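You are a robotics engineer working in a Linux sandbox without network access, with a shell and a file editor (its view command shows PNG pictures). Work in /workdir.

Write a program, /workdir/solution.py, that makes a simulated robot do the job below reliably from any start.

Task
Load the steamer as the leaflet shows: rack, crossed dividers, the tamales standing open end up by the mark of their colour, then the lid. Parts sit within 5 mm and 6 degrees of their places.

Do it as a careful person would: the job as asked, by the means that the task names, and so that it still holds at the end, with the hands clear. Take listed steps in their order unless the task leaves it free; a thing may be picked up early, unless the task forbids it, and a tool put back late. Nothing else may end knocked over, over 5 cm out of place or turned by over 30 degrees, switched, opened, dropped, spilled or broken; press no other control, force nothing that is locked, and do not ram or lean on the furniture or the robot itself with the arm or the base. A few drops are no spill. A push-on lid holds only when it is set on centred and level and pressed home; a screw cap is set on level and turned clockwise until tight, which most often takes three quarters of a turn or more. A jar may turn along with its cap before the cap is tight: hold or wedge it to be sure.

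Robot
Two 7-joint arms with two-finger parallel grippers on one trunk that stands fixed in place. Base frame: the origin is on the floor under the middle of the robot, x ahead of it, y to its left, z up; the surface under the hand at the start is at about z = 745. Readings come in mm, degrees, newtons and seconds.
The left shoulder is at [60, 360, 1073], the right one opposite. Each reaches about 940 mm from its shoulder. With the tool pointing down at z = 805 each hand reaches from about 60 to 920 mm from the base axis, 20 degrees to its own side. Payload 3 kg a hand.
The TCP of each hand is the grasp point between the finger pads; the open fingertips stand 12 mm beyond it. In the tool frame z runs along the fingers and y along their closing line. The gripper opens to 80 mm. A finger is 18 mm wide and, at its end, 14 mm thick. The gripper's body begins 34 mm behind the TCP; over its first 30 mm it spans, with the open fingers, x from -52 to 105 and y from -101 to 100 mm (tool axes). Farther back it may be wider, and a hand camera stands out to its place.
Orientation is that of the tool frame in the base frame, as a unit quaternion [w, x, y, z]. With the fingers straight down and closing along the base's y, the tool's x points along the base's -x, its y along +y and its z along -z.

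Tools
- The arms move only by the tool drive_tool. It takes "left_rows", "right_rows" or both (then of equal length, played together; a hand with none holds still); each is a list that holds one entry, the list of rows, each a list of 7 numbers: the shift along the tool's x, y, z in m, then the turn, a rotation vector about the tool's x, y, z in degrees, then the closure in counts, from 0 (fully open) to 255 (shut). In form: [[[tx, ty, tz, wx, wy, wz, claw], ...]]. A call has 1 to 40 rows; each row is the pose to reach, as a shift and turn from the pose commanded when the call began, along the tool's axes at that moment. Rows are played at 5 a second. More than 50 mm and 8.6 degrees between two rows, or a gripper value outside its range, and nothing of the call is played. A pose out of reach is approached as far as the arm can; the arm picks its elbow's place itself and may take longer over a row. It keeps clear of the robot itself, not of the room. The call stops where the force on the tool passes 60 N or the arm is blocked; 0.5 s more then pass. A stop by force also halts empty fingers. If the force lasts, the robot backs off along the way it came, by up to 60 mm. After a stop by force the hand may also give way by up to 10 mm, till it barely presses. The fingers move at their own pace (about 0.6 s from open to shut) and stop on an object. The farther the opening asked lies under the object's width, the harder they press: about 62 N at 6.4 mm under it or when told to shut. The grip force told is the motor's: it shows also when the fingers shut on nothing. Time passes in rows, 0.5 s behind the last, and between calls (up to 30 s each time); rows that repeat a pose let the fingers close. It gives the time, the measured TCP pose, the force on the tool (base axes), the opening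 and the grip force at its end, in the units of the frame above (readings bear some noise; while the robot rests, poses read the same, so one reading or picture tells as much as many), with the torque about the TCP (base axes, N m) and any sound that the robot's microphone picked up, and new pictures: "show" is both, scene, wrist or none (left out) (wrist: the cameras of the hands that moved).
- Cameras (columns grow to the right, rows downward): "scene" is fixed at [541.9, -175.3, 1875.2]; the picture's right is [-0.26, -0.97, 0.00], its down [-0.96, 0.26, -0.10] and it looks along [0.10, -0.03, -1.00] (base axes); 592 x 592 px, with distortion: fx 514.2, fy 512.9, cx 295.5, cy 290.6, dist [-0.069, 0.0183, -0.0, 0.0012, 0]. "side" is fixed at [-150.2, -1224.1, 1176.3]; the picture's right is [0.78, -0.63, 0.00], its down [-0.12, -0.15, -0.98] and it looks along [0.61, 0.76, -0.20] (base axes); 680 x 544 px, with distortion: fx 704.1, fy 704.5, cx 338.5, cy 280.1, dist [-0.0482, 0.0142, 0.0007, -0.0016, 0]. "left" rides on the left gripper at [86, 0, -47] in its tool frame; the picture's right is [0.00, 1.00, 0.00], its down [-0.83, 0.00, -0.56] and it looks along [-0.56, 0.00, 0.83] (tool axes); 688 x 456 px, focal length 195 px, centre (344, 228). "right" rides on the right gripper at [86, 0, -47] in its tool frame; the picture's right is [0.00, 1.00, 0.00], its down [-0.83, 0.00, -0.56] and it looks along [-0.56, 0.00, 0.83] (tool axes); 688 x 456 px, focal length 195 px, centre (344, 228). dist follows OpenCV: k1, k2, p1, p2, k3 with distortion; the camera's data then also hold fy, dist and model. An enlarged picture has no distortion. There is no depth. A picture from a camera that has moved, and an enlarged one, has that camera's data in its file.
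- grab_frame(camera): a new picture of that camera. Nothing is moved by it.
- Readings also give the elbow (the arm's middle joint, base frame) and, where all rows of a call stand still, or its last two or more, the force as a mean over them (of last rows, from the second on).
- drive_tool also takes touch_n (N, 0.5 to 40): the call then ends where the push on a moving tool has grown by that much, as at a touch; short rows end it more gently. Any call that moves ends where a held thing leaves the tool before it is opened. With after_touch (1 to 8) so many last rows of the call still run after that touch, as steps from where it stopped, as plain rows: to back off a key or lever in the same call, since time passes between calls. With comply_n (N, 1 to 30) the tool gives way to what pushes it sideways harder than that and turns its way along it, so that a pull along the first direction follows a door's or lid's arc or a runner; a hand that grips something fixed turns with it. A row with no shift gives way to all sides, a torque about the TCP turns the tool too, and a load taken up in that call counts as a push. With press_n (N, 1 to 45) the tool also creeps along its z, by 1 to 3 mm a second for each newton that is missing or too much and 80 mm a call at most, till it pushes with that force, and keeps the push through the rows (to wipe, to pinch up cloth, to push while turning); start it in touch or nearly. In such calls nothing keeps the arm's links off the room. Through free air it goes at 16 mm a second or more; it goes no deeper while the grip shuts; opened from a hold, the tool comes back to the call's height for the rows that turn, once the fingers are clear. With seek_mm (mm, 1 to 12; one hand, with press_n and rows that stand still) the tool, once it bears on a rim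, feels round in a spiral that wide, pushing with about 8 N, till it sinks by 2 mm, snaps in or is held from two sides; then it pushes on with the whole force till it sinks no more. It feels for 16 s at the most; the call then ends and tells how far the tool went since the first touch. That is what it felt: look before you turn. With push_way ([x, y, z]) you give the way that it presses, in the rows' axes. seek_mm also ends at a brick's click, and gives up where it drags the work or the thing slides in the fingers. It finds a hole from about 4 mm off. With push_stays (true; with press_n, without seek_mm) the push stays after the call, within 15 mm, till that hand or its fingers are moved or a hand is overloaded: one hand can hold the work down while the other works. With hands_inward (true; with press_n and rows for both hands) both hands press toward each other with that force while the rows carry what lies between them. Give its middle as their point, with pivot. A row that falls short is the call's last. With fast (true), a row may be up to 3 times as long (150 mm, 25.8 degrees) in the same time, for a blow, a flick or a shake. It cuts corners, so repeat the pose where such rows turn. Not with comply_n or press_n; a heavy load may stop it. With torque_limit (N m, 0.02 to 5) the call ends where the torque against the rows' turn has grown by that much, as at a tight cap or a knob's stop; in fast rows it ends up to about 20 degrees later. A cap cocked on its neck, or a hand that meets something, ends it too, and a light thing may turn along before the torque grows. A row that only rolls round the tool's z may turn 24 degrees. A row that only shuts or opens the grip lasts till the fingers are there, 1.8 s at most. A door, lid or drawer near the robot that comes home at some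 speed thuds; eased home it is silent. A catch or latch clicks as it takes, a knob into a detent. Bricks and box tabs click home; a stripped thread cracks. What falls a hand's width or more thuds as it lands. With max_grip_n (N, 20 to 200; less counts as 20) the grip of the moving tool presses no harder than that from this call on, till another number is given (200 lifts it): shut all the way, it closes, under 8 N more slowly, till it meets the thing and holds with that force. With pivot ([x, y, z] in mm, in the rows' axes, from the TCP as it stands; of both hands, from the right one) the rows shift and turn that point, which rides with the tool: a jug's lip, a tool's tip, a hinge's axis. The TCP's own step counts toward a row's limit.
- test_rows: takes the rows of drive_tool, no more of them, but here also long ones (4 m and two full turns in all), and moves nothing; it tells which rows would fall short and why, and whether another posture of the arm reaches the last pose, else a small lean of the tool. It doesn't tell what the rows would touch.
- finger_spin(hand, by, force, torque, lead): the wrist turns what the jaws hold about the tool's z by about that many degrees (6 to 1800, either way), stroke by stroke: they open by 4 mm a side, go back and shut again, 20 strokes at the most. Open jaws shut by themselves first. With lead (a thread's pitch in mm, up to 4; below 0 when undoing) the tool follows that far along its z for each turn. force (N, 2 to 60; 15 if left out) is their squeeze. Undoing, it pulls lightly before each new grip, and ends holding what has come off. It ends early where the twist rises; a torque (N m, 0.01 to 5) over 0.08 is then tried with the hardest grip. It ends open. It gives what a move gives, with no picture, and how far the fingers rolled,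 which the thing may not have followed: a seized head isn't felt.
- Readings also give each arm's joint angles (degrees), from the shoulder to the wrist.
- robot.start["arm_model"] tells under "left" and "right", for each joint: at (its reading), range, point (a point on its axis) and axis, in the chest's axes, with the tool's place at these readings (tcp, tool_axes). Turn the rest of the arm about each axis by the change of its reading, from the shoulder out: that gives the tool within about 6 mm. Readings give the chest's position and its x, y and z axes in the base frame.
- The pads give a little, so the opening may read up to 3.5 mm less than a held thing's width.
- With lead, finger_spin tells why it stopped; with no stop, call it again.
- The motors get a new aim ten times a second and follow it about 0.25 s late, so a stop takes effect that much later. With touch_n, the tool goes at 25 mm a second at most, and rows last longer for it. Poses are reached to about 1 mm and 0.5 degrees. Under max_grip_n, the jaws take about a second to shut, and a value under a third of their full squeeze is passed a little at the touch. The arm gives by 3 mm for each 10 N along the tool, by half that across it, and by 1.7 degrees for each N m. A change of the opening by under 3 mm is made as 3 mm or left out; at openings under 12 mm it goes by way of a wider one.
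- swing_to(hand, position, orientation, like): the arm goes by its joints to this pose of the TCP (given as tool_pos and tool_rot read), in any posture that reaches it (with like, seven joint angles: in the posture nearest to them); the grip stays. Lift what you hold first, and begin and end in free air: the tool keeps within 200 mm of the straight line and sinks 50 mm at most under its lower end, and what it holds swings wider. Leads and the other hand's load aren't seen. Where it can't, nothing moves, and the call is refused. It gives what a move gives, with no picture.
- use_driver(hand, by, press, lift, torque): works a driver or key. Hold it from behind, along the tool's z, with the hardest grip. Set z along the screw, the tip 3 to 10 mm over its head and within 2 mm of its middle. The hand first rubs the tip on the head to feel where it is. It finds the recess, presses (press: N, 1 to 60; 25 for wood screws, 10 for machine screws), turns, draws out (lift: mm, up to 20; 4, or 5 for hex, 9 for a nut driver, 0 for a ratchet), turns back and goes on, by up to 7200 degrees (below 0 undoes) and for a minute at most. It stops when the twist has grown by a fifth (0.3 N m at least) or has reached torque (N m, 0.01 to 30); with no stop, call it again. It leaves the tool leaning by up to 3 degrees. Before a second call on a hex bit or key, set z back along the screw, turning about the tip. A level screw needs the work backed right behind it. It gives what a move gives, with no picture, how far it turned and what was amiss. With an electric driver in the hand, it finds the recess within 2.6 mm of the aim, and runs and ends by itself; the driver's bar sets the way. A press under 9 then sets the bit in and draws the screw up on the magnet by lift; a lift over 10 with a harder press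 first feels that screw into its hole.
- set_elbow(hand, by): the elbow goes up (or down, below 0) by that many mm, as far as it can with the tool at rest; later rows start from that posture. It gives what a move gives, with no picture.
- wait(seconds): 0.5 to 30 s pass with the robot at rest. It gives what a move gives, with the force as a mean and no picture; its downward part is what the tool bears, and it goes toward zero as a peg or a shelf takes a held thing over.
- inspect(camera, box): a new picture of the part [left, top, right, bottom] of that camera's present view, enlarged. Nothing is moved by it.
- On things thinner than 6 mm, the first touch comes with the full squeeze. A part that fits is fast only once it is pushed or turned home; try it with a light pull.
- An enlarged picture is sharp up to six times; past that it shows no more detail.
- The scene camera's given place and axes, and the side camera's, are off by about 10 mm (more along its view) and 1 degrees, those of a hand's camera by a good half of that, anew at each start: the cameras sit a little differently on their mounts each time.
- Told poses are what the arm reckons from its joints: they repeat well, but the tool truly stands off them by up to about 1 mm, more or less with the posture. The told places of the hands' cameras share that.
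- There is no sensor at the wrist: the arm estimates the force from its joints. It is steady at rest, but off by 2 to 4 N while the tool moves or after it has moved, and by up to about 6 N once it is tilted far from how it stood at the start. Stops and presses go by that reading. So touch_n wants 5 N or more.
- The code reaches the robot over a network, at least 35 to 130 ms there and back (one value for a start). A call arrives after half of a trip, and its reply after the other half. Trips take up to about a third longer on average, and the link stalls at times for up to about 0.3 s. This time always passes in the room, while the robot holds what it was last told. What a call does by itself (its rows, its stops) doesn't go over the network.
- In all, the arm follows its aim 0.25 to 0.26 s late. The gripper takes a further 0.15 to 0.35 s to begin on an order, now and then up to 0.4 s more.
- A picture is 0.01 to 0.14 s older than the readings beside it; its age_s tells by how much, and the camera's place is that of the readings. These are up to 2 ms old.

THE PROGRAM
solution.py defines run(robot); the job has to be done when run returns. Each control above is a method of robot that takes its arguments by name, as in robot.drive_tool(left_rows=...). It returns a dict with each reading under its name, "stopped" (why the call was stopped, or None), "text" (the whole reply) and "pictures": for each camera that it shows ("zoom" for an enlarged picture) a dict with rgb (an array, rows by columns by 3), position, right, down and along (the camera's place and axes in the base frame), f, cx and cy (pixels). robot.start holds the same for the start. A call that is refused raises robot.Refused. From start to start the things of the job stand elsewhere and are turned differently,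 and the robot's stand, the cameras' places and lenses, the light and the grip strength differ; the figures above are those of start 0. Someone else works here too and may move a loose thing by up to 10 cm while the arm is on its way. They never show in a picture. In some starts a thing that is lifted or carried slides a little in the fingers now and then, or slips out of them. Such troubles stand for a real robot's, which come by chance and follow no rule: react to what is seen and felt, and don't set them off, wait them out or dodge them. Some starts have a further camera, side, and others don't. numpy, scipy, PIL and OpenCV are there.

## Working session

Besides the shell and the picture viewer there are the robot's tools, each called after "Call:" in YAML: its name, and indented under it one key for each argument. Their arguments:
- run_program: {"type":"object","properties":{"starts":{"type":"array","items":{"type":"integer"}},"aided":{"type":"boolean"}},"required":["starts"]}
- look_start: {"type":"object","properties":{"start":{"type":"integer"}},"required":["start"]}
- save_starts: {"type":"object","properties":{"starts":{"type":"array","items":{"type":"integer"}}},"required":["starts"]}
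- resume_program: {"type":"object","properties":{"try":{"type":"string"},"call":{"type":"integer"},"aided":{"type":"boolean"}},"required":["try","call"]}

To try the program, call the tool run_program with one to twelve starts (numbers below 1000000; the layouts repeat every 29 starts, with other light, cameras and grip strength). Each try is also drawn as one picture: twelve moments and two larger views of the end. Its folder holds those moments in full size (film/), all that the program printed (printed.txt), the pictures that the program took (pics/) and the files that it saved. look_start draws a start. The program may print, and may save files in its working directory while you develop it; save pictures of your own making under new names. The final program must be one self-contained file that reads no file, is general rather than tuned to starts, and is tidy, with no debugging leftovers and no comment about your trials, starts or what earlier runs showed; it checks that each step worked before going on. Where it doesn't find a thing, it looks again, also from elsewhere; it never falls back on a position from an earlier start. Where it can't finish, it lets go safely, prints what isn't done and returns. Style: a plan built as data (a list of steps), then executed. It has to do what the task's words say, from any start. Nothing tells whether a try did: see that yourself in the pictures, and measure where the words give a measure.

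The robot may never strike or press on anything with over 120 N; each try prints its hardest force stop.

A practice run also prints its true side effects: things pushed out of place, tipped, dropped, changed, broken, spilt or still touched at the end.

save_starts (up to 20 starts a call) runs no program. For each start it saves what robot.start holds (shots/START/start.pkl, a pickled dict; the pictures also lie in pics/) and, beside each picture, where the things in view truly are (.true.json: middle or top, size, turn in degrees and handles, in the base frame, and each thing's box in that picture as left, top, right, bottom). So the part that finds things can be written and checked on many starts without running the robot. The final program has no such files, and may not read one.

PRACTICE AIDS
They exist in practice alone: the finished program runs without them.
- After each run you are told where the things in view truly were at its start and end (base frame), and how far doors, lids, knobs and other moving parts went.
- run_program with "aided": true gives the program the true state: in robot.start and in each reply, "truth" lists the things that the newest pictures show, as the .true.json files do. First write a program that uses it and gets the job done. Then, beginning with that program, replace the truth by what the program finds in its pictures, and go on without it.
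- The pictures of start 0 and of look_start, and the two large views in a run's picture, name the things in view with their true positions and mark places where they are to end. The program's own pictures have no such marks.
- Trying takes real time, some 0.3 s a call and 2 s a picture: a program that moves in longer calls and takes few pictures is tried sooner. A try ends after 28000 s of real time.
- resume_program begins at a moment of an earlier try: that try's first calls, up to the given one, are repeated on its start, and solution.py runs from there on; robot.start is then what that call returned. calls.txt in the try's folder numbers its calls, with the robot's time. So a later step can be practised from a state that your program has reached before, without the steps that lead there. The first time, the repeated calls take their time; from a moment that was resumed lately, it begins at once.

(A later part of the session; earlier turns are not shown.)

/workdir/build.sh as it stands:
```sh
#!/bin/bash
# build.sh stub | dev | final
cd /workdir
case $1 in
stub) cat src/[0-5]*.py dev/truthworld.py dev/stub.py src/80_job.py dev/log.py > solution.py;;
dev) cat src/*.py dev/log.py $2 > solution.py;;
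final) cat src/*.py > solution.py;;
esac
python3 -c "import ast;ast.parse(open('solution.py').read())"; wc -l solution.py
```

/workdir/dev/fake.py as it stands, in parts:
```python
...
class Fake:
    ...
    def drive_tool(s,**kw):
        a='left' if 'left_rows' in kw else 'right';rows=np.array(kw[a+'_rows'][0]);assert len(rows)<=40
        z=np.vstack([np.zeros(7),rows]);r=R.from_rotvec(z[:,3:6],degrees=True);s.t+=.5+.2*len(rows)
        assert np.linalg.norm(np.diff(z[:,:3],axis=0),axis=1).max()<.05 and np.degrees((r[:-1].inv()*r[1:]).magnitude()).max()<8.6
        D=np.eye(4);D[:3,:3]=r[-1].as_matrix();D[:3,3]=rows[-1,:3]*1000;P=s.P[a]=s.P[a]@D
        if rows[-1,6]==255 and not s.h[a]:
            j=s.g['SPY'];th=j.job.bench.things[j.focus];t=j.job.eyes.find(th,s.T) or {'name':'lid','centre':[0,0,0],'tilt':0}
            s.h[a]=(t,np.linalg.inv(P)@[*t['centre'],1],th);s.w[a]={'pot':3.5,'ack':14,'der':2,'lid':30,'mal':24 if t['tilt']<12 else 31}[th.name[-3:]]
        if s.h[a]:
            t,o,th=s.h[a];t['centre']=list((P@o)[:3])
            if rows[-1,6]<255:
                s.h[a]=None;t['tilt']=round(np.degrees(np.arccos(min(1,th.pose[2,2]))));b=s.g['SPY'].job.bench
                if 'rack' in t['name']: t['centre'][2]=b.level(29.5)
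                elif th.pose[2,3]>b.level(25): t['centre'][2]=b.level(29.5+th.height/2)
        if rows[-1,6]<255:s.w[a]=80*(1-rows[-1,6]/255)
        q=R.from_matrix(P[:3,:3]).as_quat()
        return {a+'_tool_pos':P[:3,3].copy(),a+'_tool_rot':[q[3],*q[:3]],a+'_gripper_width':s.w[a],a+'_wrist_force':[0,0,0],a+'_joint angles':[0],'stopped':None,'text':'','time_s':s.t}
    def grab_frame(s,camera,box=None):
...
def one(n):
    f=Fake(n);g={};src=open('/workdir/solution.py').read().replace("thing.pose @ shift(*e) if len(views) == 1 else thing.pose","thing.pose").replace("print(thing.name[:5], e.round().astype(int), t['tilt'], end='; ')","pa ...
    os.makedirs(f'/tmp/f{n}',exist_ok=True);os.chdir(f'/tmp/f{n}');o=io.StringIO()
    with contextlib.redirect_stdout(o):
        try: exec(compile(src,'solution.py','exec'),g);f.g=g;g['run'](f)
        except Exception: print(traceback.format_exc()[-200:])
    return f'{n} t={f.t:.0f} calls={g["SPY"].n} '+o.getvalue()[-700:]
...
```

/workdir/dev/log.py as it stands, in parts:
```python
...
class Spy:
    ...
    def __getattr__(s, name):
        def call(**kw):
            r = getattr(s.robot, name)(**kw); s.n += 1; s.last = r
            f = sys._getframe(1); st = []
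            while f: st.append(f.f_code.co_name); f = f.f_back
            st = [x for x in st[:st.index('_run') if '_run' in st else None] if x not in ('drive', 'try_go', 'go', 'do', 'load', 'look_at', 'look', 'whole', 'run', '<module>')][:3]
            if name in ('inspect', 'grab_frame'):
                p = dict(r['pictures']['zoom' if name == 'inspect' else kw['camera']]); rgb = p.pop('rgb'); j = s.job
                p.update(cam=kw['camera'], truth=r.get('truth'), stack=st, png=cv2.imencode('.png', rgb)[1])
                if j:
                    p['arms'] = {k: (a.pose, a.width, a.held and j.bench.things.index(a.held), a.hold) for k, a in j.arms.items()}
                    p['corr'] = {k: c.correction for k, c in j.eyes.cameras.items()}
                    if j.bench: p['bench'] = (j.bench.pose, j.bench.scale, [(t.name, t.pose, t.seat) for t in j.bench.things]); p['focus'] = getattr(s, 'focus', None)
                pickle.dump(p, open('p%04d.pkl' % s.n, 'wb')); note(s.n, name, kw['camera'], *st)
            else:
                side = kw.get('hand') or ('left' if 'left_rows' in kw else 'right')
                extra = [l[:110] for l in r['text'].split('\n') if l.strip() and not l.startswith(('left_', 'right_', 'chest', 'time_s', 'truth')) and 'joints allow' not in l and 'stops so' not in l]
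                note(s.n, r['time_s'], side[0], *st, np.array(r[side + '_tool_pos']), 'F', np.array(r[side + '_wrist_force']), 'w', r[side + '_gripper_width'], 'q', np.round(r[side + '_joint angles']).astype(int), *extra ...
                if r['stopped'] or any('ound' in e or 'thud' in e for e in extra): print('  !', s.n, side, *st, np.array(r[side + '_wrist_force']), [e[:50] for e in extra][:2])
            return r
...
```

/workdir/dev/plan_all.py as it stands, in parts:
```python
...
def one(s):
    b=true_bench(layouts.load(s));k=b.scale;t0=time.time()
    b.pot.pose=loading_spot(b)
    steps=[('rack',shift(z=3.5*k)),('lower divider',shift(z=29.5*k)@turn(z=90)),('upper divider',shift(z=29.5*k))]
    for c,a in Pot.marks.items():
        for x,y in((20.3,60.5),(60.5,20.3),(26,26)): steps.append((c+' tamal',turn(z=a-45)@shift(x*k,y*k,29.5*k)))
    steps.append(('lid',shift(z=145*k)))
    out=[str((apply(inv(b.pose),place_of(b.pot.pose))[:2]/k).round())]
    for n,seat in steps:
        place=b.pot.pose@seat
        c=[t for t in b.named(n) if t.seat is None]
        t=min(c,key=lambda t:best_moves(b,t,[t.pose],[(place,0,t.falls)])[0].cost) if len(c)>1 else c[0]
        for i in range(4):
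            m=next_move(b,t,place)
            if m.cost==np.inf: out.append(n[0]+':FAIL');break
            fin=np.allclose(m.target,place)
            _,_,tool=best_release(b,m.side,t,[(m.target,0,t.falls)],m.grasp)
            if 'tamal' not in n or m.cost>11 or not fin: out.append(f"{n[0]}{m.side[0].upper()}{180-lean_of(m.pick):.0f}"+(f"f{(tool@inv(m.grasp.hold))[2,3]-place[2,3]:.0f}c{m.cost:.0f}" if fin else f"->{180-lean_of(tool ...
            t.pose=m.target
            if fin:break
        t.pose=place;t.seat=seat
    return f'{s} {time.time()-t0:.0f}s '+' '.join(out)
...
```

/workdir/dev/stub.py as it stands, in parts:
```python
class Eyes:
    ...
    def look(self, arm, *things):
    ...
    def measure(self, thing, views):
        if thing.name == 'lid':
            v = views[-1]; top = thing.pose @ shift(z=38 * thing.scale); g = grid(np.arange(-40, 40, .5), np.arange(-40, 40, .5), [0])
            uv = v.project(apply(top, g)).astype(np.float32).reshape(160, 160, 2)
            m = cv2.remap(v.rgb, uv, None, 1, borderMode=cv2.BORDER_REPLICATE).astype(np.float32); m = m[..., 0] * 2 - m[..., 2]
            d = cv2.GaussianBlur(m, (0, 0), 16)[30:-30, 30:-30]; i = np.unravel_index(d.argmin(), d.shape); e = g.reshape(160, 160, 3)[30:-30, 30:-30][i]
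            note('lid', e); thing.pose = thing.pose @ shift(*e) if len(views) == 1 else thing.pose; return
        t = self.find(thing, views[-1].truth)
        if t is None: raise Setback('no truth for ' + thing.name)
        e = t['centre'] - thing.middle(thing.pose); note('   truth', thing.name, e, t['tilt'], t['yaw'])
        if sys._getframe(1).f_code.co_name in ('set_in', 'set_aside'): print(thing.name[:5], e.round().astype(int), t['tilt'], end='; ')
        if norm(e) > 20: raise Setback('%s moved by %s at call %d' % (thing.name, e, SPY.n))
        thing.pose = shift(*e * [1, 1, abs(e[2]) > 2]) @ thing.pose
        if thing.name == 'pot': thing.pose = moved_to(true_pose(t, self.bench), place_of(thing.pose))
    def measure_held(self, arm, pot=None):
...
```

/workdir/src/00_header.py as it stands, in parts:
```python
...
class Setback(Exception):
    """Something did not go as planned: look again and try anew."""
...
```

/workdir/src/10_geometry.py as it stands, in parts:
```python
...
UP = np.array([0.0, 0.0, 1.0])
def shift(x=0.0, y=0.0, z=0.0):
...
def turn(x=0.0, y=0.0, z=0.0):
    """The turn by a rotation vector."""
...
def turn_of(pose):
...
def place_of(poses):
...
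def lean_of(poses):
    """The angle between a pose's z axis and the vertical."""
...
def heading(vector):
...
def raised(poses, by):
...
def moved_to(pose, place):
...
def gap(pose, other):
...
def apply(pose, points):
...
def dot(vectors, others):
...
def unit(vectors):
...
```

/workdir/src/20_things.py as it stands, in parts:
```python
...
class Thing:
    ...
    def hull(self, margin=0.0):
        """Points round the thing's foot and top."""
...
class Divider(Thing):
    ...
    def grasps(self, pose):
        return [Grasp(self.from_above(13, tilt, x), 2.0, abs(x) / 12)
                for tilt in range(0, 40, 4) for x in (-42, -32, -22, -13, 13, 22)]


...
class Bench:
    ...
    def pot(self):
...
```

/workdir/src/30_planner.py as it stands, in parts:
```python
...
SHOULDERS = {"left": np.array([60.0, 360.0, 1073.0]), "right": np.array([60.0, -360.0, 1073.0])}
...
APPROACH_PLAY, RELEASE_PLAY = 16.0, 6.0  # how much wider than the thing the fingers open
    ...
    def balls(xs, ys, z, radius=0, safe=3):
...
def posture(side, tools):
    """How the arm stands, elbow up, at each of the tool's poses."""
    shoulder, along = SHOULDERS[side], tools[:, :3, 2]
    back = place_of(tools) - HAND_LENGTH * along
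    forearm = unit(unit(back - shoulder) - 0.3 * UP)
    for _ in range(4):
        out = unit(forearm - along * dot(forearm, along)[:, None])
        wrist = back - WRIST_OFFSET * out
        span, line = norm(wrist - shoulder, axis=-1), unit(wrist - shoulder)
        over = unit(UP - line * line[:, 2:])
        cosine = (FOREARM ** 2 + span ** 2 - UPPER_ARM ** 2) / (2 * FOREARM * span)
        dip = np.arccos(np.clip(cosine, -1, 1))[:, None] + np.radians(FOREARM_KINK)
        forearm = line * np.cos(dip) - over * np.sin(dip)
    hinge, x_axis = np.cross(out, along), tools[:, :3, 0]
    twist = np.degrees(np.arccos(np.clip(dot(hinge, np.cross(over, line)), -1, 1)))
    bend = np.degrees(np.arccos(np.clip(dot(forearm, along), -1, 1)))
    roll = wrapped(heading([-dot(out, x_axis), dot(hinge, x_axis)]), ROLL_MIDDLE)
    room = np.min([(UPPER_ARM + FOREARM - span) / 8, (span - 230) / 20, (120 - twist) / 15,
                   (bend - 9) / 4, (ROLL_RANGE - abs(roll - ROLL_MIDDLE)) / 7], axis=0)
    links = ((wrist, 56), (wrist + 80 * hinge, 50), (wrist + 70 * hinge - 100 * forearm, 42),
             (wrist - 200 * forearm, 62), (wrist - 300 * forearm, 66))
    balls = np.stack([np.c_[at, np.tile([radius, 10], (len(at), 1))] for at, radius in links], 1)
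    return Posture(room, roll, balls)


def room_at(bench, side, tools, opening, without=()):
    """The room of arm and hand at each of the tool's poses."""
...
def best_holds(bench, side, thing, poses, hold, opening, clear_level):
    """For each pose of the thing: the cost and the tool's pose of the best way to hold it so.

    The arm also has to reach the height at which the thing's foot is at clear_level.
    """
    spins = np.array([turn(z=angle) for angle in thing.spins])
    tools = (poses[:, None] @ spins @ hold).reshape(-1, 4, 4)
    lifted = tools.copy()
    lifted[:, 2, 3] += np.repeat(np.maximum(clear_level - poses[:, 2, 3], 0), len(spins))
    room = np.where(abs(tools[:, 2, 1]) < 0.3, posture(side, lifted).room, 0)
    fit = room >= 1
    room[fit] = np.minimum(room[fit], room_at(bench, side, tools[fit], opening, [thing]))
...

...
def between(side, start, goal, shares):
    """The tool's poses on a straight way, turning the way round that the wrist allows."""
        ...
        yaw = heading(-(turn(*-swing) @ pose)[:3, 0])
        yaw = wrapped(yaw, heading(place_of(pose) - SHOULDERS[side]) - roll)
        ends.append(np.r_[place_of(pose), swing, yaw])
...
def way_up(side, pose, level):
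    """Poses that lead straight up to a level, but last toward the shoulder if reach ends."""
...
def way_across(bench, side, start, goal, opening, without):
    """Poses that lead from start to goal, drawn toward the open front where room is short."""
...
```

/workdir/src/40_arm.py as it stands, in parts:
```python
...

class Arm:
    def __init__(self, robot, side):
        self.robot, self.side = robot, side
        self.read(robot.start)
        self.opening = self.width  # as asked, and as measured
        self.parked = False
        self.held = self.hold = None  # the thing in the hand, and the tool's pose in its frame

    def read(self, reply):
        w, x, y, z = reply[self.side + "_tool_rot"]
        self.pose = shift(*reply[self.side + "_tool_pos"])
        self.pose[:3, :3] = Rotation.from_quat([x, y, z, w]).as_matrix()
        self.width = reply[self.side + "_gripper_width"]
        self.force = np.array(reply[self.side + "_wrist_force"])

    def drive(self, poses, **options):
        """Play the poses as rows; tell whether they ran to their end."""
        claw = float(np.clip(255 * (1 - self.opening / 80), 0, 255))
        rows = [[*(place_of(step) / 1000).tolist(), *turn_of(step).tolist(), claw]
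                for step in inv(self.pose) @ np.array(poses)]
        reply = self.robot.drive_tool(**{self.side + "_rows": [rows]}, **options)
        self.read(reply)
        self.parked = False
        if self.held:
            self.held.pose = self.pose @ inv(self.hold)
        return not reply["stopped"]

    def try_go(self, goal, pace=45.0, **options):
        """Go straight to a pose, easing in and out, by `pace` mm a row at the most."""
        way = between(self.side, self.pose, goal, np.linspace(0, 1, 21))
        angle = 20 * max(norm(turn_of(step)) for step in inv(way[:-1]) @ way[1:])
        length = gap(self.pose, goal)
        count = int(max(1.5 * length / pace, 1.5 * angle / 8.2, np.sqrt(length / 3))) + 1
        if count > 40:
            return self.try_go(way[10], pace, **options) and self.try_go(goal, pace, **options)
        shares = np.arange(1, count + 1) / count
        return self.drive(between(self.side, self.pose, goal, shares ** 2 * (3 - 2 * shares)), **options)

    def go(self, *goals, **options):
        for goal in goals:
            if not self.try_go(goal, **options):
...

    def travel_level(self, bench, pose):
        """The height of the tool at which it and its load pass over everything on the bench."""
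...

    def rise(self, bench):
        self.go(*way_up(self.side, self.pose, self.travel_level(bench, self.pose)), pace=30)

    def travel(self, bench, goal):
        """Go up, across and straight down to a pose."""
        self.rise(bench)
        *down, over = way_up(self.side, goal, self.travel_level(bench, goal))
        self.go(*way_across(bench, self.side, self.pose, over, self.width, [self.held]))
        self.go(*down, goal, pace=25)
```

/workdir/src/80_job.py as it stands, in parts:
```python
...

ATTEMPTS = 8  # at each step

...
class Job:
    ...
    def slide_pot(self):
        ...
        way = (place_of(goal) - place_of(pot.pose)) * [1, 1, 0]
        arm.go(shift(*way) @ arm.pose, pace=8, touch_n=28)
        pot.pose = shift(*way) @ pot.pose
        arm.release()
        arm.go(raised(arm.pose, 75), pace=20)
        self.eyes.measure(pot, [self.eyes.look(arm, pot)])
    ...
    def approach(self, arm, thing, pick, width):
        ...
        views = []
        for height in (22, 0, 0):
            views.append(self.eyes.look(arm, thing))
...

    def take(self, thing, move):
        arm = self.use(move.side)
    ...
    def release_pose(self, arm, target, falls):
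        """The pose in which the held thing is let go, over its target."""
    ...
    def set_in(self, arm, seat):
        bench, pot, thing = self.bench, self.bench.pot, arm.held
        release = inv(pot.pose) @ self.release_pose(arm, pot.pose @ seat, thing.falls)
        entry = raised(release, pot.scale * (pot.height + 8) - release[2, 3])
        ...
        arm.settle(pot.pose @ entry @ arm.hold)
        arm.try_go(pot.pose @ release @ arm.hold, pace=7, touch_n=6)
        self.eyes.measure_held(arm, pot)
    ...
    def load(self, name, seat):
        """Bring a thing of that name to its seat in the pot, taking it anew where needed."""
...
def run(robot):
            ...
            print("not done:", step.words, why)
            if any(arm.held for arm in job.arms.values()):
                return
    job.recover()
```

```bash
cd /workdir; python3 -c "
import pickle
p=pickle.load(open('shots/0/start.pkl','rb'))['arm_model']
for s in('left','right'): print([j['range'] for j in p[s]['joints']] if 'joints' in p[s] else p[s].keys())"; sed 's/_run_code//;s/_run_module_as_main//;s/ _app//' runs/014_start28/log.txt > /tmp/l; awk '/approach pink/{n++} n==1' /tmp/l | head -42 | cut -c1-150; grep -v "fell short\|missed" runs/014_start28/printed.txt | head -24 | cut -c1-150; awk '/approach pot/{n++} n==1' runs/014_start5/log.txt | head -24 | cut -c1-150 | tail -17
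```

```text
dict_keys(['at', 'range', 'point', 'axis', 'slides', 'tcp', 'tool_axes'])
dict_keys(['at', 'range', 'point', 'axis', 'slides', 'tcp', 'tool_axes'])
== approach pink tamal right lean 5
1706 2100.3 r rise approach [696.1 -85.  958.1] F [ 0.5 -1.3  3.7] w 18.0 q [ 70  53 -65  87  50  72 -66]
1707 2101.5 r open_to approach [696.1 -85.  958.1] F [ 0.6 -1.3  3.7] w 40.0 q [ 70  53 -65  87  50  72 -66]
1708 2102.3 r rise travel approach [696.1 -85.  958.1] F [ 0.5 -1.3  3.7] w 40.0 q [ 70  53 -65  87  50  72 -66]
1709 2104.8 r travel approach [ 653.5 -308.2  932.5] F [-0.3 -0.7  4. ] w 40.0 q [ 70  46 -74 115  57  60 -74]
1710 2106.0 r travel approach [ 654.3 -308.9  912.1] F [-1.  -0.3  3.9] w 40.0 q [ 68  47 -71 116  59  58 -75]
1711 inspect right approach take
   truth pink tamal [0. 0. 0.] 0 -97.0
1712 2108.4 r settle approach [ 654.7 -308.4  873.2] F [-0.7 -0.9  3.1] w 40.0 q [ 66  50 -67 115  63  56 -77]
1713 2109.2 r settle approach [ 654.7 -308.1  874. ] F [-0.7 -1.   3.1] w 40.0 q [ 66  50 -67 116  63  55 -78]
1714 2110.0 r settle approach [ 654.6 -308.4  873.3] F [-0.2 -1.4  4.6] w 40.0 q [ 66  50 -66 116  63  55 -78]
1715 2110.8 r settle approach [ 654.8 -308.5  874.4] F [ 0.8 -1.4  4. ] w 40.0 q [ 66  50 -67 115  63  56 -77]
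1716 inspect right approach take
   truth pink tamal [0. 0. 0.] 0 -97.0
1717 2112.4 r settle approach [ 654.  -308.4  851.4] F [ 1.  -1.   4.3] w 40.0 q [ 64  52 -64 115  65  54 -79]
1718 2113.2 r settle approach [ 654.7 -308.1  851. ] F [ 0.4 -1.6  3.8] w 40.0 q [ 64  52 -64 115  65  54 -78]
1719 2114.0 r settle approach [ 654.7 -308.2  852.3] F [-0.1 -0.8  3.9] w 40.0 q [ 64  52 -64 115  66  54 -79]
1720 2114.8 r settle approach [ 653.6 -308.7  852.2] F [-0.6 -0.5  4.1] w 40.0 q [ 64  52 -64 115  65  54 -79]
1721 inspect right approach take
   truth pink tamal [0. 0. 0.] 0 -97.0
1722 2115.8 r settle approach [ 654.9 -308.5  851.5] F [-0.4 -1.9  4.4] w 40.0 q [ 64  52 -64 115  65  54 -78]
1723 2116.6 r settle approach [ 655.  -308.6  851.7] F [-0.3 -2.1  4. ] w 40.0 q [ 64  51 -64 115  66  54 -79]
1724 2117.4 r settle approach [ 654.4 -308.5  851.5] F [ 0.  -1.5  3.8] w 40.0 q [ 64  52 -64 115  65  54 -79]
1725 2118.2 r settle approach [ 654.4 -308.3  851.6] F [ 0.6 -1.5  4.7] w 40.0 q [ 64  52 -64 115  65  54 -78]
1726 2120.6 r grip take  [ 654.3 -308.4  851.4] F [ 1.2 -0.6  4.8] w 22.7 q [ 64  52 -64 115  65  54 -78]
1727 2123.1 r take   [ 654.3 -308.3  886.6] F [1.2 0.8 3.4] w 21.6 q [ 67  49 -68 116  62  56 -76]
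1728 inspect right measure_held take 
   held pink tamal [ 0.3 -0.3  1. ] 0 -97.0
1729 2125.3 r rise travel set_in [ 653.4 -308.5 1025.1] F [ 0.3 -1.4  0.6] w 21.6 q [ 76  41 -84 112  49  68 -70]
1730 2130.1 r travel set_in  [ 610.6 -116.6 1025.1] F [ 2.2 -1.4  1.2] w 21.6 q [  80   28  -66  106   31   68 -150]
1731 2130.9 r travel set_in  [ 610.6 -116.5 1024.9] F [ 1.9 -1.5  1.1] w 21.6 q [  80   28  -65  106   31   68 -151]
1732 inspect right measure_held set_in 
   truth pot [ 0.   0.  -0.3] 0 -96.0
   held pink tamal [-0.1  0.1  0.7] 0 15.0
1733 2132.2 r settle set_in  [ 609.7 -116.6 1010.9] F [ 0.1 -0.7  1.9] w 21.6 q [  79   28  -64  107   31   67 -151]
1734 2133.0 r settle set_in  [ 609.6 -116.6 1010.9] F [ 0.  -0.8  2.2] w 21.6 q [  80   28  -64  108   32   66 -151]
1735 2134.0 r settle set_in  [ 610.8 -117.  1011.4] F [-0.4 -1.4  1.9] w 21.6 q [  79   28  -64  107   31   67 -151]
1736 2134.8 r settle set_in  [ 610.3 -116.1 1011.3] F [-0.1 -2.1  1.4] w 21.6 q [  79   28  -64  107   32   67 -151]
1737 inspect right measure_held set_in 
   truth pot [ 0.   0.  -0.3] 0 -96.0
   held pink tamal [0.2 0.6 0.3] 0 14.0
1738 2135.7 r settle set_in  [ 609.4 -116.6 1010.8] F [ 0.  -1.1  0.8] w 21.6 q [  79   28  -64  107   31   67 -151]
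not done: put in the rack it failed 8 times
lower [  0   0 -26] 0; put in the lower divider: lower divider moved by [  0.1   0.2 -26.3] at call 207
  now lower divider [-136.  -14.   51.] 0
not done: put in the lower divider no grasp brings the lower divider to its place
upper [ -1   1 -26] 0; put in the upper divider: upper divider moved by [ -0.9   0.9 -26.3] at call 258
  now upper divider [-137.  -13.   51.] 0
not done: put in the upper divider no grasp brings the upper divider to its place
green [  0   2 -26] 0; stand green tamal 1: green tamal moved by [ -0.3   2.2 -26.4] at call 306
  now green tamal [-75. -32.  56.] 0
  ! 350 right set_in _run_code _run_module_as_main [0.8 0.1 1.8] ['stopped in row 14 (right hand): the force on the t']
stuck 73.12971782726709
green [  0   2 -26] 0; stand green tamal 1: green tamal moved by [ -0.2   2.  -26.4] at call 354
  now green tamal [-74. -34. 159.] 0
  ! 398 right set_in _run_code _run_module_as_main [-0.3 -0.7  3. ] ['stopped in row 14 (right hand): the force on the t']
stuck 73.9249004186006
green [  0   2 -26] 0; stand green tamal 1: green tamal moved by [ -0.5   1.8 -26.4] at call 402
  now green tamal [-74. -34. 159.] 0
  ! 446 right set_in _run_code _run_module_as_main [ 2.1 -0.2  0.6] ['stopped in row 14 (right hand): the force on the t']
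stuck 74.03558109708501
green [  0   2 -26] 0; stand green tamal 1: green tamal moved by [ -0.2   1.5 -26.4] at call 450
  now green tamal [-76. -35. 159.] 0
  ! 494 right set_in _run_code _run_module_as_main [ 0.  -2.2  2.1] ['stopped in row 14 (right hand): the force on the t']
stuck 73.62712848062176
green [ -1   2 -26] 0; stand green tamal 1: green tamal moved by [ -0.7   1.7 -26.4] at call 498
   truth pot [ 0.   0.  -0.4] 0 -96.0
49 58.9 r settle approach _app [ 711.  -182.5  929.2] F [-1.3 -0.2  0. ] w 19.5 q [ 19  30  -5  97   3  52 -79]
50 59.7 r settle approach _app [ 711.8 -181.9  929.2] F [-2.  -0.4 -0.3] w 19.5 q [ 19  31  -5  97   3  53 -79]
51 60.5 r settle approach _app [ 710.8 -182.1  929.3] F [-1.8  0.  -0.4] w 19.5 q [ 19  30  -5  97   3  52 -79]
52 61.3 r settle approach _app [ 710.7 -182.1  929.2] F [-1.8  0.1 -0.4] w 19.5 q [ 19  30  -5  97   3  52 -79]
53 inspect right approach _app slide_pot
   truth pot [ 0.   0.  -0.4] 0 -96.0
54 62.9 r settle approach _app [ 711.8 -182.3  907.5] F [-0.7  1.   1. ] w 19.5 q [ 19  33  -4  97   4  51 -79]
55 63.7 r settle approach _app [ 711.8 -182.6  907.7] F [-0.2  1.   1.2] w 19.5 q [ 19  32  -4  97   3  50 -79]
56 64.5 r settle approach _app [ 711.  -182.9  906.7] F [0.3 1.3 0.9] w 19.5 q [ 19  33  -5  97   3  51 -79]
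57 65.3 r settle approach _app [ 711.4 -181.4  907.3] F [0.3 1.2 1.3] w 19.5 q [ 19  32  -4  97   3  50 -79]
58 grab_frame right approach _app slide_pot
   truth pot [ 0.   0.  -0.4] 0 -96.0
59 66.3 r settle approach _app [ 711.4 -182.8  908.2] F [0.5 1.8 0.1] w 19.5 q [ 19  32  -4  98   3  50 -79]
60 67.1 r settle approach _app [ 711.2 -182.5  906.7] F [-0.2  1.2  0.1] w 19.5 q [ 19  32  -4  97   4  50 -79]
61 67.9 r settle approach _app [ 711.1 -182.4  907.9] F [-0.2  1.  -0.6] w 19.5 q [ 19  32  -4  98   3  50 -79]
62 68.7 r settle approach _app [ 711.5 -181.9  906.4] F [-0.9  0.7  0.3] w 19.5 q [ 19  33  -4  97   3  51 -79]
```

```bash
cd /workdir; cat > dev/moves.py <<'E'
import pickle,glob,sys,numpy as np
np.set_printoptions(precision=0,suppress=True)
for d in sys.argv[1:]:
    prev=None;known=[]
    for f in sorted(glob.glob(d+'/p*.pkl')):
        p=pickle.load(open(f,'rb'))
        if 'bench' not in p: continue
        tools=[a[0][:3,3] for a in p['arms'].values()];held=[a[0][:3,3] for a in p['arms'].values() if a[2] is not None]
        for t in p['truth'] or []:
            c=np.array(t['centre'])
            if any(np.linalg.norm(c-h)<75 and t['name'].endswith(p['bench'][2][p['focus']][0]) for h in held): continue
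            same=[k for k in known if k[0]==t['name']]
            e=min([np.linalg.norm(c-k[1]) for k in same],default=99)
            if e>3:
                if len(same)>=(3 if 'tamal' in t['name'] else 1) and not (p['stack'][0] in('set_in','set_aside') and t['name'].endswith(p['bench'][2][p['focus']][0])):
                    print(d[-7:],f[-8:-4],'prev',prev,p['stack'][0],p['focus'] is not None and p['bench'][2][p['focus']][0],'|',t['name'],c,'by',round(e),'tilt',t['tilt'],'yaw',t['yaw'],'hand',round(min(np.linalg.norm(c-h) for h in tools)))
                known.append((t['name'],c))
        prev=f[-8:-4]
E
python3 dev/moves.py runs/014_start5; python3 -c "
import pickle
p=pickle.load(open('shots/0/start.pkl','rb'))['arm_model']
for s in('left','right'): print(p[s]['range'])"; awk '/approach lower/{n++} n==1' runs/014_start5/log.txt | grep -v settle | cut -c1-130
```

```text
_start5 0067 prev 0058 slide_pot pot | steamer pot [ 698. -183.  837.] by 98 tilt 0 yaw -95.0 hand 168
_start5 0183 prev 0178 measure_held lower divider | steamer pot [ 661. -187.  837.] by 37 tilt 0 yaw -85.0 hand 196
[[-164.0, 164.0], [-99.0, 99.0], [-164.0, 164.0], [6.0, 174.0], [-164.0, 164.0], [-33.0, 179.0], [-209.0, 119.0]]
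[[-164.0, 164.0], [-99.0, 99.0], [-164.0, 164.0], [6.0, 174.0], [-164.0, 164.0], [-33.0, 179.0], [-209.0, 119.0]]
== approach lower divider right lean 24
156 252.6 r rise approach _app [ 349.8 -377.9 1088.3] F [-2.4  1.2  0.5] w 9.8 q [  2 -61  -9 167  -2  60 -26]
157 253.8 r open_to approach _app [ 349.8 -377.9 1088.3] F [-2.4  1.2  0.5] w 17.6 q [  2 -61  -9 167  -2  60 -26]
158 254.7 r rise travel approach [ 349.8 -377.9 1088.3] F [-2.4  1.1  0.5] w 17.6 q [  2 -61  -9 167  -2  60 -26]
159 261.1 r travel approach _app [855.9 -48.8 952.5] F [-1.4  1.2 -1.2] w 17.6 q [  22   57    1   54  -17   48 -142]
160 262.5 r travel approach _app [856.4 -48.2 914. ] F [0.4 0.1 1.1] w 17.6 q [  22   61    1   53  -17   46 -142]
161 inspect right approach _app take
   truth lower divider [0.  0.  0.4] 2 -6.0
166 grab_frame right approach _app take
   truth lower divider [0.  0.  0.4] 2 -6.0
171 grab_frame right approach _app take
   truth lower divider [0.  0.  0.4] 2 -6.0
176 276.4 r grip take _run_code [855.7 -48.5 855.1] F [-2.1 -1.3 -1.3] w 1.6 q [  22   66    1   52  -18   42 -140]
177 278.2 r take _run_code _run_module_as_main [855.6 -48.  889.9] F [-1.5  1.2 -1.7] w 1.6 q [  22   62    2   54  -18   44 -141]
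178 grab_frame right measure_held take _run_code
   held lower divider [-0.1  0.   0.8] 0 -6.0
179 280.3 r rise travel set_in [ 855.2  -48.2 1030.2] F [-0.8  1.2 -0.4] w 1.6 q [  23   54    1   48  -14   57 -145]
180 286.1 r travel set_in _run_code [ 777.  -127.2 1031.7] F [2.3 2.7 3.1] w 1.6 q [ 27  31 -12  85  17  49 -32]
181 291.9 r travel set_in _run_code [ 694.5 -208.5 1028.7] F [-2.4  0.2 -1.8] w 1.6 q [ 33  20 -28 102  38  61  82]
182 292.8 r travel set_in _run_code [ 695.5 -207.7 1029. ] F [-2.6  0.3 -2. ] w 1.6 q [ 33  20 -28 102  38  61  82]
183 grab_frame right measure_held set_in _run_code
184 inspect left measure_held set_in _run_code
   truth pot [-37.   -4.   -0.4] 0 -85.0
```

```bash
cd /workdir; cat > dev/ed.py <<'E'
def ed(p,*pairs):
    p='/workdir/'+p;s=open(p).read()
    for a,b in zip(pairs[::2],pairs[1::2]):
        if isinstance(a,tuple):
            i=s.index(a[0]);j=s.index(a[1],i+1) if a[1] else len(s);s=s[:i]+b+s[j:]
        else:
            assert s.count(a)>=1,('missing',a);s=s.replace(a,b)
    open(p,'w').write(s)
E
cd dev; python3 - <<'E'
from ed import ed
ed('src/30_planner.py',"heading([-dot(out, x_axis), dot(hinge, x_axis)])","heading([-dot(out, x_axis), -dot(hinge, x_axis)])","SHOULDERS[side]) - roll)","SHOULDERS[side]) + roll)")
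ed('src/40_arm.py',("class Arm","    def travel_level"),'''class Arm:
    def __init__(self, robot, side):
        self.robot, self.side = robot, side
        self.held = self.hold = None  # the thing in the hand, and the tool's pose in its frame
        self.read(robot.start)
        self.aim, self.opening = self.pose, self.width  # as asked; pose and width as measured
        self.parked = False

    def read(self, reply):
        w, x, y, z = reply[self.side + "_tool_rot"]
        self.pose = shift(*reply[self.side + "_tool_pos"])
        self.pose[:3, :3] = Rotation.from_quat([x, y, z, w]).as_matrix()
        self.width = reply[self.side + "_gripper_width"]
        self.elbow = np.array(reply[self.side + "_elbow"])
        if self.held:
            self.held.pose = self.pose @ inv(self.hold)

    def drive(self, poses, **options):
        """Play the poses as rows; tell whether they ran to their end."""
        claw = float(np.clip(255 * (1 - self.opening / 80), 0, 255))
        rows = [[*(place_of(step) / 1000).round(7).tolist(), *turn_of(step).round(4).tolist(), claw]
                for step in inv(self.aim) @ np.array(poses)]
        reply = self.robot.drive_tool(**{self.side + "_rows": [rows]}, **options)
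        self.read(reply)
        self.aim = moved_to(poses[-1], place_of(self.pose)) if reply["stopped"] else poses[-1]
        self.parked = False
        return not reply["stopped"]

    def try_go(self, goal, pace=45.0, **options):
        """Go straight to a pose, easing in and out, by `pace` mm a row at the most."""
        way = between(self.side, self.aim, goal, np.linspace(0, 1, 21))
        angle = 20 * max(norm(turn_of(step)) for step in inv(way[:-1]) @ way[1:])
        length = gap(self.aim, goal)
        count = int(max(1.5 * length / pace, 1.5 * angle / 8.2, np.sqrt(length / 3))) + 1
        if count > 40:
            return self.try_go(way[10], pace, **options) and self.try_go(goal, pace, **options)
        shares = np.arange(1, count + 1) / count
        done = self.drive(between(self.side, self.aim, goal, shares ** 2 * (3 - 2 * shares)), **options)
        # Rows start from the robot's own aim, which is not told: let the readings correct ours.
        miss = inv(self.aim) @ self.pose
        trust = 1.0 if norm(place_of(miss)) > 5 or norm(turn_of(miss)) > 2 else 0.25
        self.aim = self.aim @ shift(*trust * place_of(miss)) @ turn(*trust * turn_of(miss))
        return done

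    def go(self, *goals, **options):
        for goal in goals:
            if not self.try_go(goal, **options):
                raise Setback("the %s hand met something" % self.side)
            if gap(self.pose, goal) > 8:
                raise Setback("the %s hand fell short" % self.side)

    def settle(self, goal, within=0.5, **options):
        """Go to a pose until the tool, and what it holds, stand right over their places."""
        points = apply(inv(self.pose), self.held.hull()) if self.held else np.zeros((1, 3))
        for attempt in range(6):
            self.go(raised(goal, 0.6 * (attempt % 2)), **options)
            if norm((apply(self.pose, points) - apply(goal, points))[:, :2], axis=1).max() < within:
                return
            within += 0.05

    def open_to(self, width):
        if abs(width - self.opening) >= 3:
            self.opening = width
            self.drive([self.aim])

    def grip(self, squeeze):
        self.opening = 0
        self.drive([self.aim] * 2, max_grip_n=squeeze)

    def release(self):
        self.held = None
        self.open_to(self.width + RELEASE_PLAY)

    def lift_elbow(self):
        """Bring the elbow back up where it has swung aside."""
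        shoulder = SHOULDERS[self.side]
        wrist = posture(self.side, self.pose[None]).balls[0, 0, :3]
        line = unit(wrist - shoulder)
        out = self.elbow - shoulder - line * dot(self.elbow - shoulder, line)
        top = unit(UP - line * line[2]) * norm(out)
        if norm(top - out) > 90:
            self.read(self.robot.set_elbow(hand=self.side, by=float(top[2] - out[2])))

''',("    def rise",None),'''    def rise(self, bench):
        level = self.travel_level(bench, self.aim)
        if level > self.aim[2, 3] + 3:
            self.go(*way_up(self.side, self.aim, level), pace=30)

    def travel(self, bench, goal):
        """Go up, across and straight down to a pose."""
        self.rise(bench)
        *down, over = way_up(self.side, goal, self.travel_level(bench, goal))
        for corner in way_across(bench, self.side, self.aim, over, self.width, [self.held]):
            self.go(corner)
            self.lift_elbow()
        if gap(over, goal) > 0.5:
            self.go(*down, goal, pace=25)
''')
ed('src/80_job.py',"ATTEMPTS = 8","ATTEMPTS = 3",("        for height in (22, 0, 0)","    def take"),'''        for height in (22, 0):
            views.append(self.eyes.look(arm, thing))
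            self.eyes.measure(thing, views)
            if gap(thing.pose @ hold, pick) > 8:
                raise Setback("the %s is not where it was" % thing.name)
            arm.go(raised(thing.pose @ hold, height), pace=12, touch_n=8)
        self.eyes.measure(thing, views + [self.eyes.look(arm, thing)])
        arm.settle(thing.pose @ hold, touch_n=8)

''',"shift(*way) @ arm.pose","shift(*way) @ arm.aim","raised(arm.pose","raised(arm.aim",
("        release = inv(pot.pose) @ self.rel","        arm.try_go(pot.pose @ release"),'''        for _ in range(3):
            before = pot.pose
            release = inv(pot.pose) @ self.release_pose(arm, pot.pose @ seat, thing.falls)
            entry = raised(release, pot.scale * (pot.height + 8) - release[2, 3])
            over = raised(pot.pose @ entry @ arm.hold, 14)
            if thing.radius > 60 and not isinstance(thing, Divider):
                beside = np.array([over @ shift(y=y) for y in (-190, 190)])
                beside = np.concatenate([shift(-back) @ beside for back in (0, 40, 80, 120)])
                arm.travel(bench, beside[np.argmax(room_at(bench, arm.side, beside, 30, [thing]) > 1.5)])
                self.eyes.measure_held(arm, pot)
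            arm.travel(bench, over)
            self.eyes.measure_held(arm, pot)
            if gap(before, pot.pose) < 4:
                break
        arm.settle(pot.pose @ entry @ arm.hold)
        self.eyes.measure_held(arm, pot)
''',"""            if any(arm.held for arm in job.arms.values()):
                return
""","            return\n")
ed('dev/stub.py',"if norm(e) > 20: raise","if norm(e) > 5 and thing.name == 'pot': print('\\n pot moved', SPY.n, e, t['yaw'])\n        elif norm(e) > 20: raise","thing.name[:5], e.round().astype(int), t['tilt'], end='; '","thing.name[0], *e.round().astype(int), t['tilt'], end='; '")
ed('dev/log.py',"'run', '<module>')","'run', '<module>', '_app', '_run_code', '_run_module_as_main')")
E
cd ..; ./build.sh stub; OMP_NUM_THREADS=1 OPENBLAS_NUM_THREADS=1 timeout 578 python3 dev/fake.py 0 1 24 5 14 18 28 12 2>&1 | cut -c1-300
```

```text
990 solution.py
0 t=2 calls=4 reply)
    ~~~~~~~~~^^^^^^^
  File "solution.py", line 522, in read
    self.elbow = np.array(reply[self.side + "_elbow"])
                          ~~~~~^^^^^^^^^^^^^^^^^^^^^^
KeyError: 'left_elbow'


1 t=2 calls=4 reply)
    ~~~~~~~~~^^^^^^^
  File "solution.py", line 522, in read
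    self.elbow = np.array(reply[self.side + "_elbow"])
                          ~~~~~^^^^^^^^^^^^^^^^^^^^^^
KeyError: 'left_elbow'


24 t=1 calls=4 reply)
    ~~~~~~~~~^^^^^^^
  File "solution.py", line 522, in read
    self.elbow = np.array(reply[self.side + "_elbow"])
                          ~~~~~^^^^^^^^^^^^^^^^^^^^^^
KeyError: 'left_elbow'


5 t=3 calls=4 reply)
    ~~~~~~~~~^^^^^^^
  File "solution.py", line 522, in read
    self.elbow = np.array(reply[self.side + "_elbow"])
                          ~~~~~^^^^^^^^^^^^^^^^^^^^^^
KeyError: 'left_elbow'


14 t=2 calls=4 reply)
    ~~~~~~~~~^^^^^^^
  File "solution.py", line 522, in read
    self.elbow = np.array(reply[self.side + "_elbow"])
                          ~~~~~^^^^^^^^^^^^^^^^^^^^^^
KeyError: 'left_elbow'


18 t=2 calls=4 reply)
    ~~~~~~~~~^^^^^^^
  File "solution.py", line 522, in read
    self.elbow = np.array(reply[self.side + "_elbow"])
                          ~~~~~^^^^^^^^^^^^^^^^^^^^^^
KeyError: 'left_elbow'


28 t=1 calls=4 reply)
    ~~~~~~~~~^^^^^^^
  File "solution.py", line 522, in read
    self.elbow = np.array(reply[self.side + "_elbow"])
                          ~~~~~^^^^^^^^^^^^^^^^^^^^^^
KeyError: 'left_elbow'


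12 t=2 calls=4 reply)
    ~~~~~~~~~^^^^^^^
  File "solution.py", line 522, in read
    self.elbow = np.array(reply[self.side + "_elbow"])
                          ~~~~~^^^^^^^^^^^^^^^^^^^^^^
KeyError: 'left_elbow'
```

```bash
cd /workdir/dev; python3 - <<'E'
from ed import ed
ed('dev/fake.py',"return {a+'_tool_pos'","return {a+'_elbow':[60,360 if a=='left' else -360,1073],a+'_tool_pos'")
E
cd ..; OMP_NUM_THREADS=1 OPENBLAS_NUM_THREADS=1 timeout 578 python3 dev/fake.py 0 1 24 5 14 18 28 12 2>&1 | cut -c1-300 | head -30
```

```text
0 t=485 calls=430 r 0 0 1 0; l 0 0 1 0; u 0 0 1 0; g 0 0 1 0; g 0 0 1 0; g 0 0 1 0; r 0 0 1 0; r 0 0 1 0; r 0 0 1 0; p 0 0 1 0; p 0 0 1 0; p 0 0 1 0; y 0 0 1 0; y 0 0 1 0; y 0 0 1 0; 
1 t=72 calls=68 r 0 0 -1 0; not done: put in the lower divider no grasp brings the lower divider to its place

24 t=586 calls=469 r 0 0 0 0; l 0 0 0 0; u 0 0 0 0; g 0 0 0 0; g 0 0 0 0; g 0 0 0 0; r 0 0 0 0; r 0 0 0 0; r 0 0 0 0; p 0 0 0 0; p 0 0 0 0; p 0 0 0 90; p 0 0 0 0; p 0 0 0 0; y 0 0 0 0; y 0 0 0 0; y 0 0 0 0; 
5 t=73 calls=68 r 0 0 0 0; not done: put in the lower divider no grasp brings the lower divider to its place

14 t=77 calls=68 r 0 0 0 0; not done: put in the lower divider no grasp brings the lower divider to its place

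18 t=578 calls=462 r 0 0 0 0; l 0 0 0 0; u 0 0 0 0; g 0 0 0 0; g 0 0 0 0; g 0 0 0 0; r 0 0 0 0; r 0 0 0 0; r 0 0 0 0; p 0 0 0 0; p 0 0 0 0; p 0 0 0 0; p 0 0 0 0; y 0 0 0 0; y 0 0 0 0; y 0 0 0 0; 
28 t=607 calls=469 r 0 0 -1 0; l 0 0 -1 0; u 0 0 -1 0; g 0 0 -1 0; g 0 0 -1 0; g 0 0 -1 0; r 0 0 -1 0; r 0 0 -1 0; r 0 0 -1 0; p 0 0 -1 0; p 0 0 -1 0; p 0 0 0 90; p 0 0 0 0; p 0 0 -1 0; y 0 0 -1 0; y 0 0 -1 0; y 0 0 -1 0; 
12 t=560 calls=443 r 0 0 0 0; l 0 0 0 0; u 0 0 0 0; g 0 0 0 0; g 0 0 0 0; g 0 0 0 0; r 0 0 0 0; r 0 0 0 0; r 0 0 0 0; p 0 0 0 0; p 0 0 0 0; p 0 0 0 0; y 0 0 0 0; y 0 0 0 0; y 0 0 0 0; 
```

```bash
cd /workdir/dev; python3 - <<'E'
from ed import ed
ed('src/20_things.py',"for tilt in range(0, 40, 4) for x in (-42, -32, -22, -13, 13, 22)]","for tilt in sorted(range(-20, 35, 5), key=abs) for x in (-13, 13, -26, 26, -40, 40, -54, 54)]")
ed('dev/fake.py',"print(thing.name[:5], e.round().astype(int), t['tilt'], end='; ')","print(thing.name[0], *e.round().astype(int), t['tilt'], end='; ')")
ed('dev/plan_all.py',"{180-lean_of(m.pick):.0f}\"+","{180-lean_of(m.pick):.0f}x{m.grasp.hold[0,3]:.0f}\"+")
E
cd ..; ./build.sh stub; OMP_NUM_THREADS=1 OPENBLAS_NUM_THREADS=1 timeout 578 python3 dev/plan_all.py 1 5 14 15 27 13 16 22 9 17 10 7 2>&1 | cut -c1-200
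```

```text
990 solution.py
1 67s [-150.  -15.] rL30x4f76c85 lR20x-15f12c7 uR0x-13f1c3 p:FAIL lR4x0f0c1
5 56s [-165.  -15.] rL33x4f80c87 lR20x-28f12c9 uR0x-13f1c4 lR4x0f0c1
14 62s [-165.  -15.] rL30x4f81c89 lR20x-28f12c7 uR5x-13f3c4 lR8x1f0c1
15 57s [-165.  -15.] rL27x4f78c84 lR20x-28f12c9 uR5x-13f3c4 pL35x5f14c12 lR8x1f0c1
27 58s [-135.  -15.] rL27x4f81c88 lR20x-15f12c8 uR0x-13f3c4 lR4x0f0c1
13 59s [-150.  -15.] rL21x3f70c76 lR15x-14f8c5 uR0x-13f1c3 lR8x1f0c1
16 90s [-150.  -15.] rL15x2f70c76 lR20x-15f12c6 uR0x-13f1c4 pL49x3->6[-61 266  17]c18 pL42x-2->48[-61  82  53]c11 lR4x0f0c1
22 70s [-135.  -15.] rR18x2f70c76 lR5x-13f5c3 uR0x-13f1c3 lR4x0f0c1
9 70s [-135.    0.] rR21x3f75c80 lR5x-13f5c3 uR0x13f3c3 lR0x-0f0c0
17 67s [-135.  -15.] rL12x2f72c77 lR15x-14f12c6 uR0x-13f3c4 lR0x-0f0c1
10 69s [-135.  -15.] rL9x1f70c74 lL15x-14f12c6 uR0x-13f3c4 pL53x3->88[-205 -126   54]c19 lR0x-0f0c0
7 59s [-135.    0.] rL6x1f70c74 lL10x-14f8c5 uR5x-13f3c5 lR8x1f0c1
```

```bash
cd /workdir/dev; python3 - <<'E'
from ed import ed
ed('src/30_planner.py',"    room = np.where(abs(tools[:, 2, 1]) < 0.3, posture(side, lifted).room, 0)\n","    handy = (abs(tools[:, 2, 1]) < 0.3) & (lean_of(tools) > 120)\n    room = np.where(handy, posture(side, lifted).room, 0)\n")
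E
cd ..; ./build.sh stub
```

```text
991 solution.py
```

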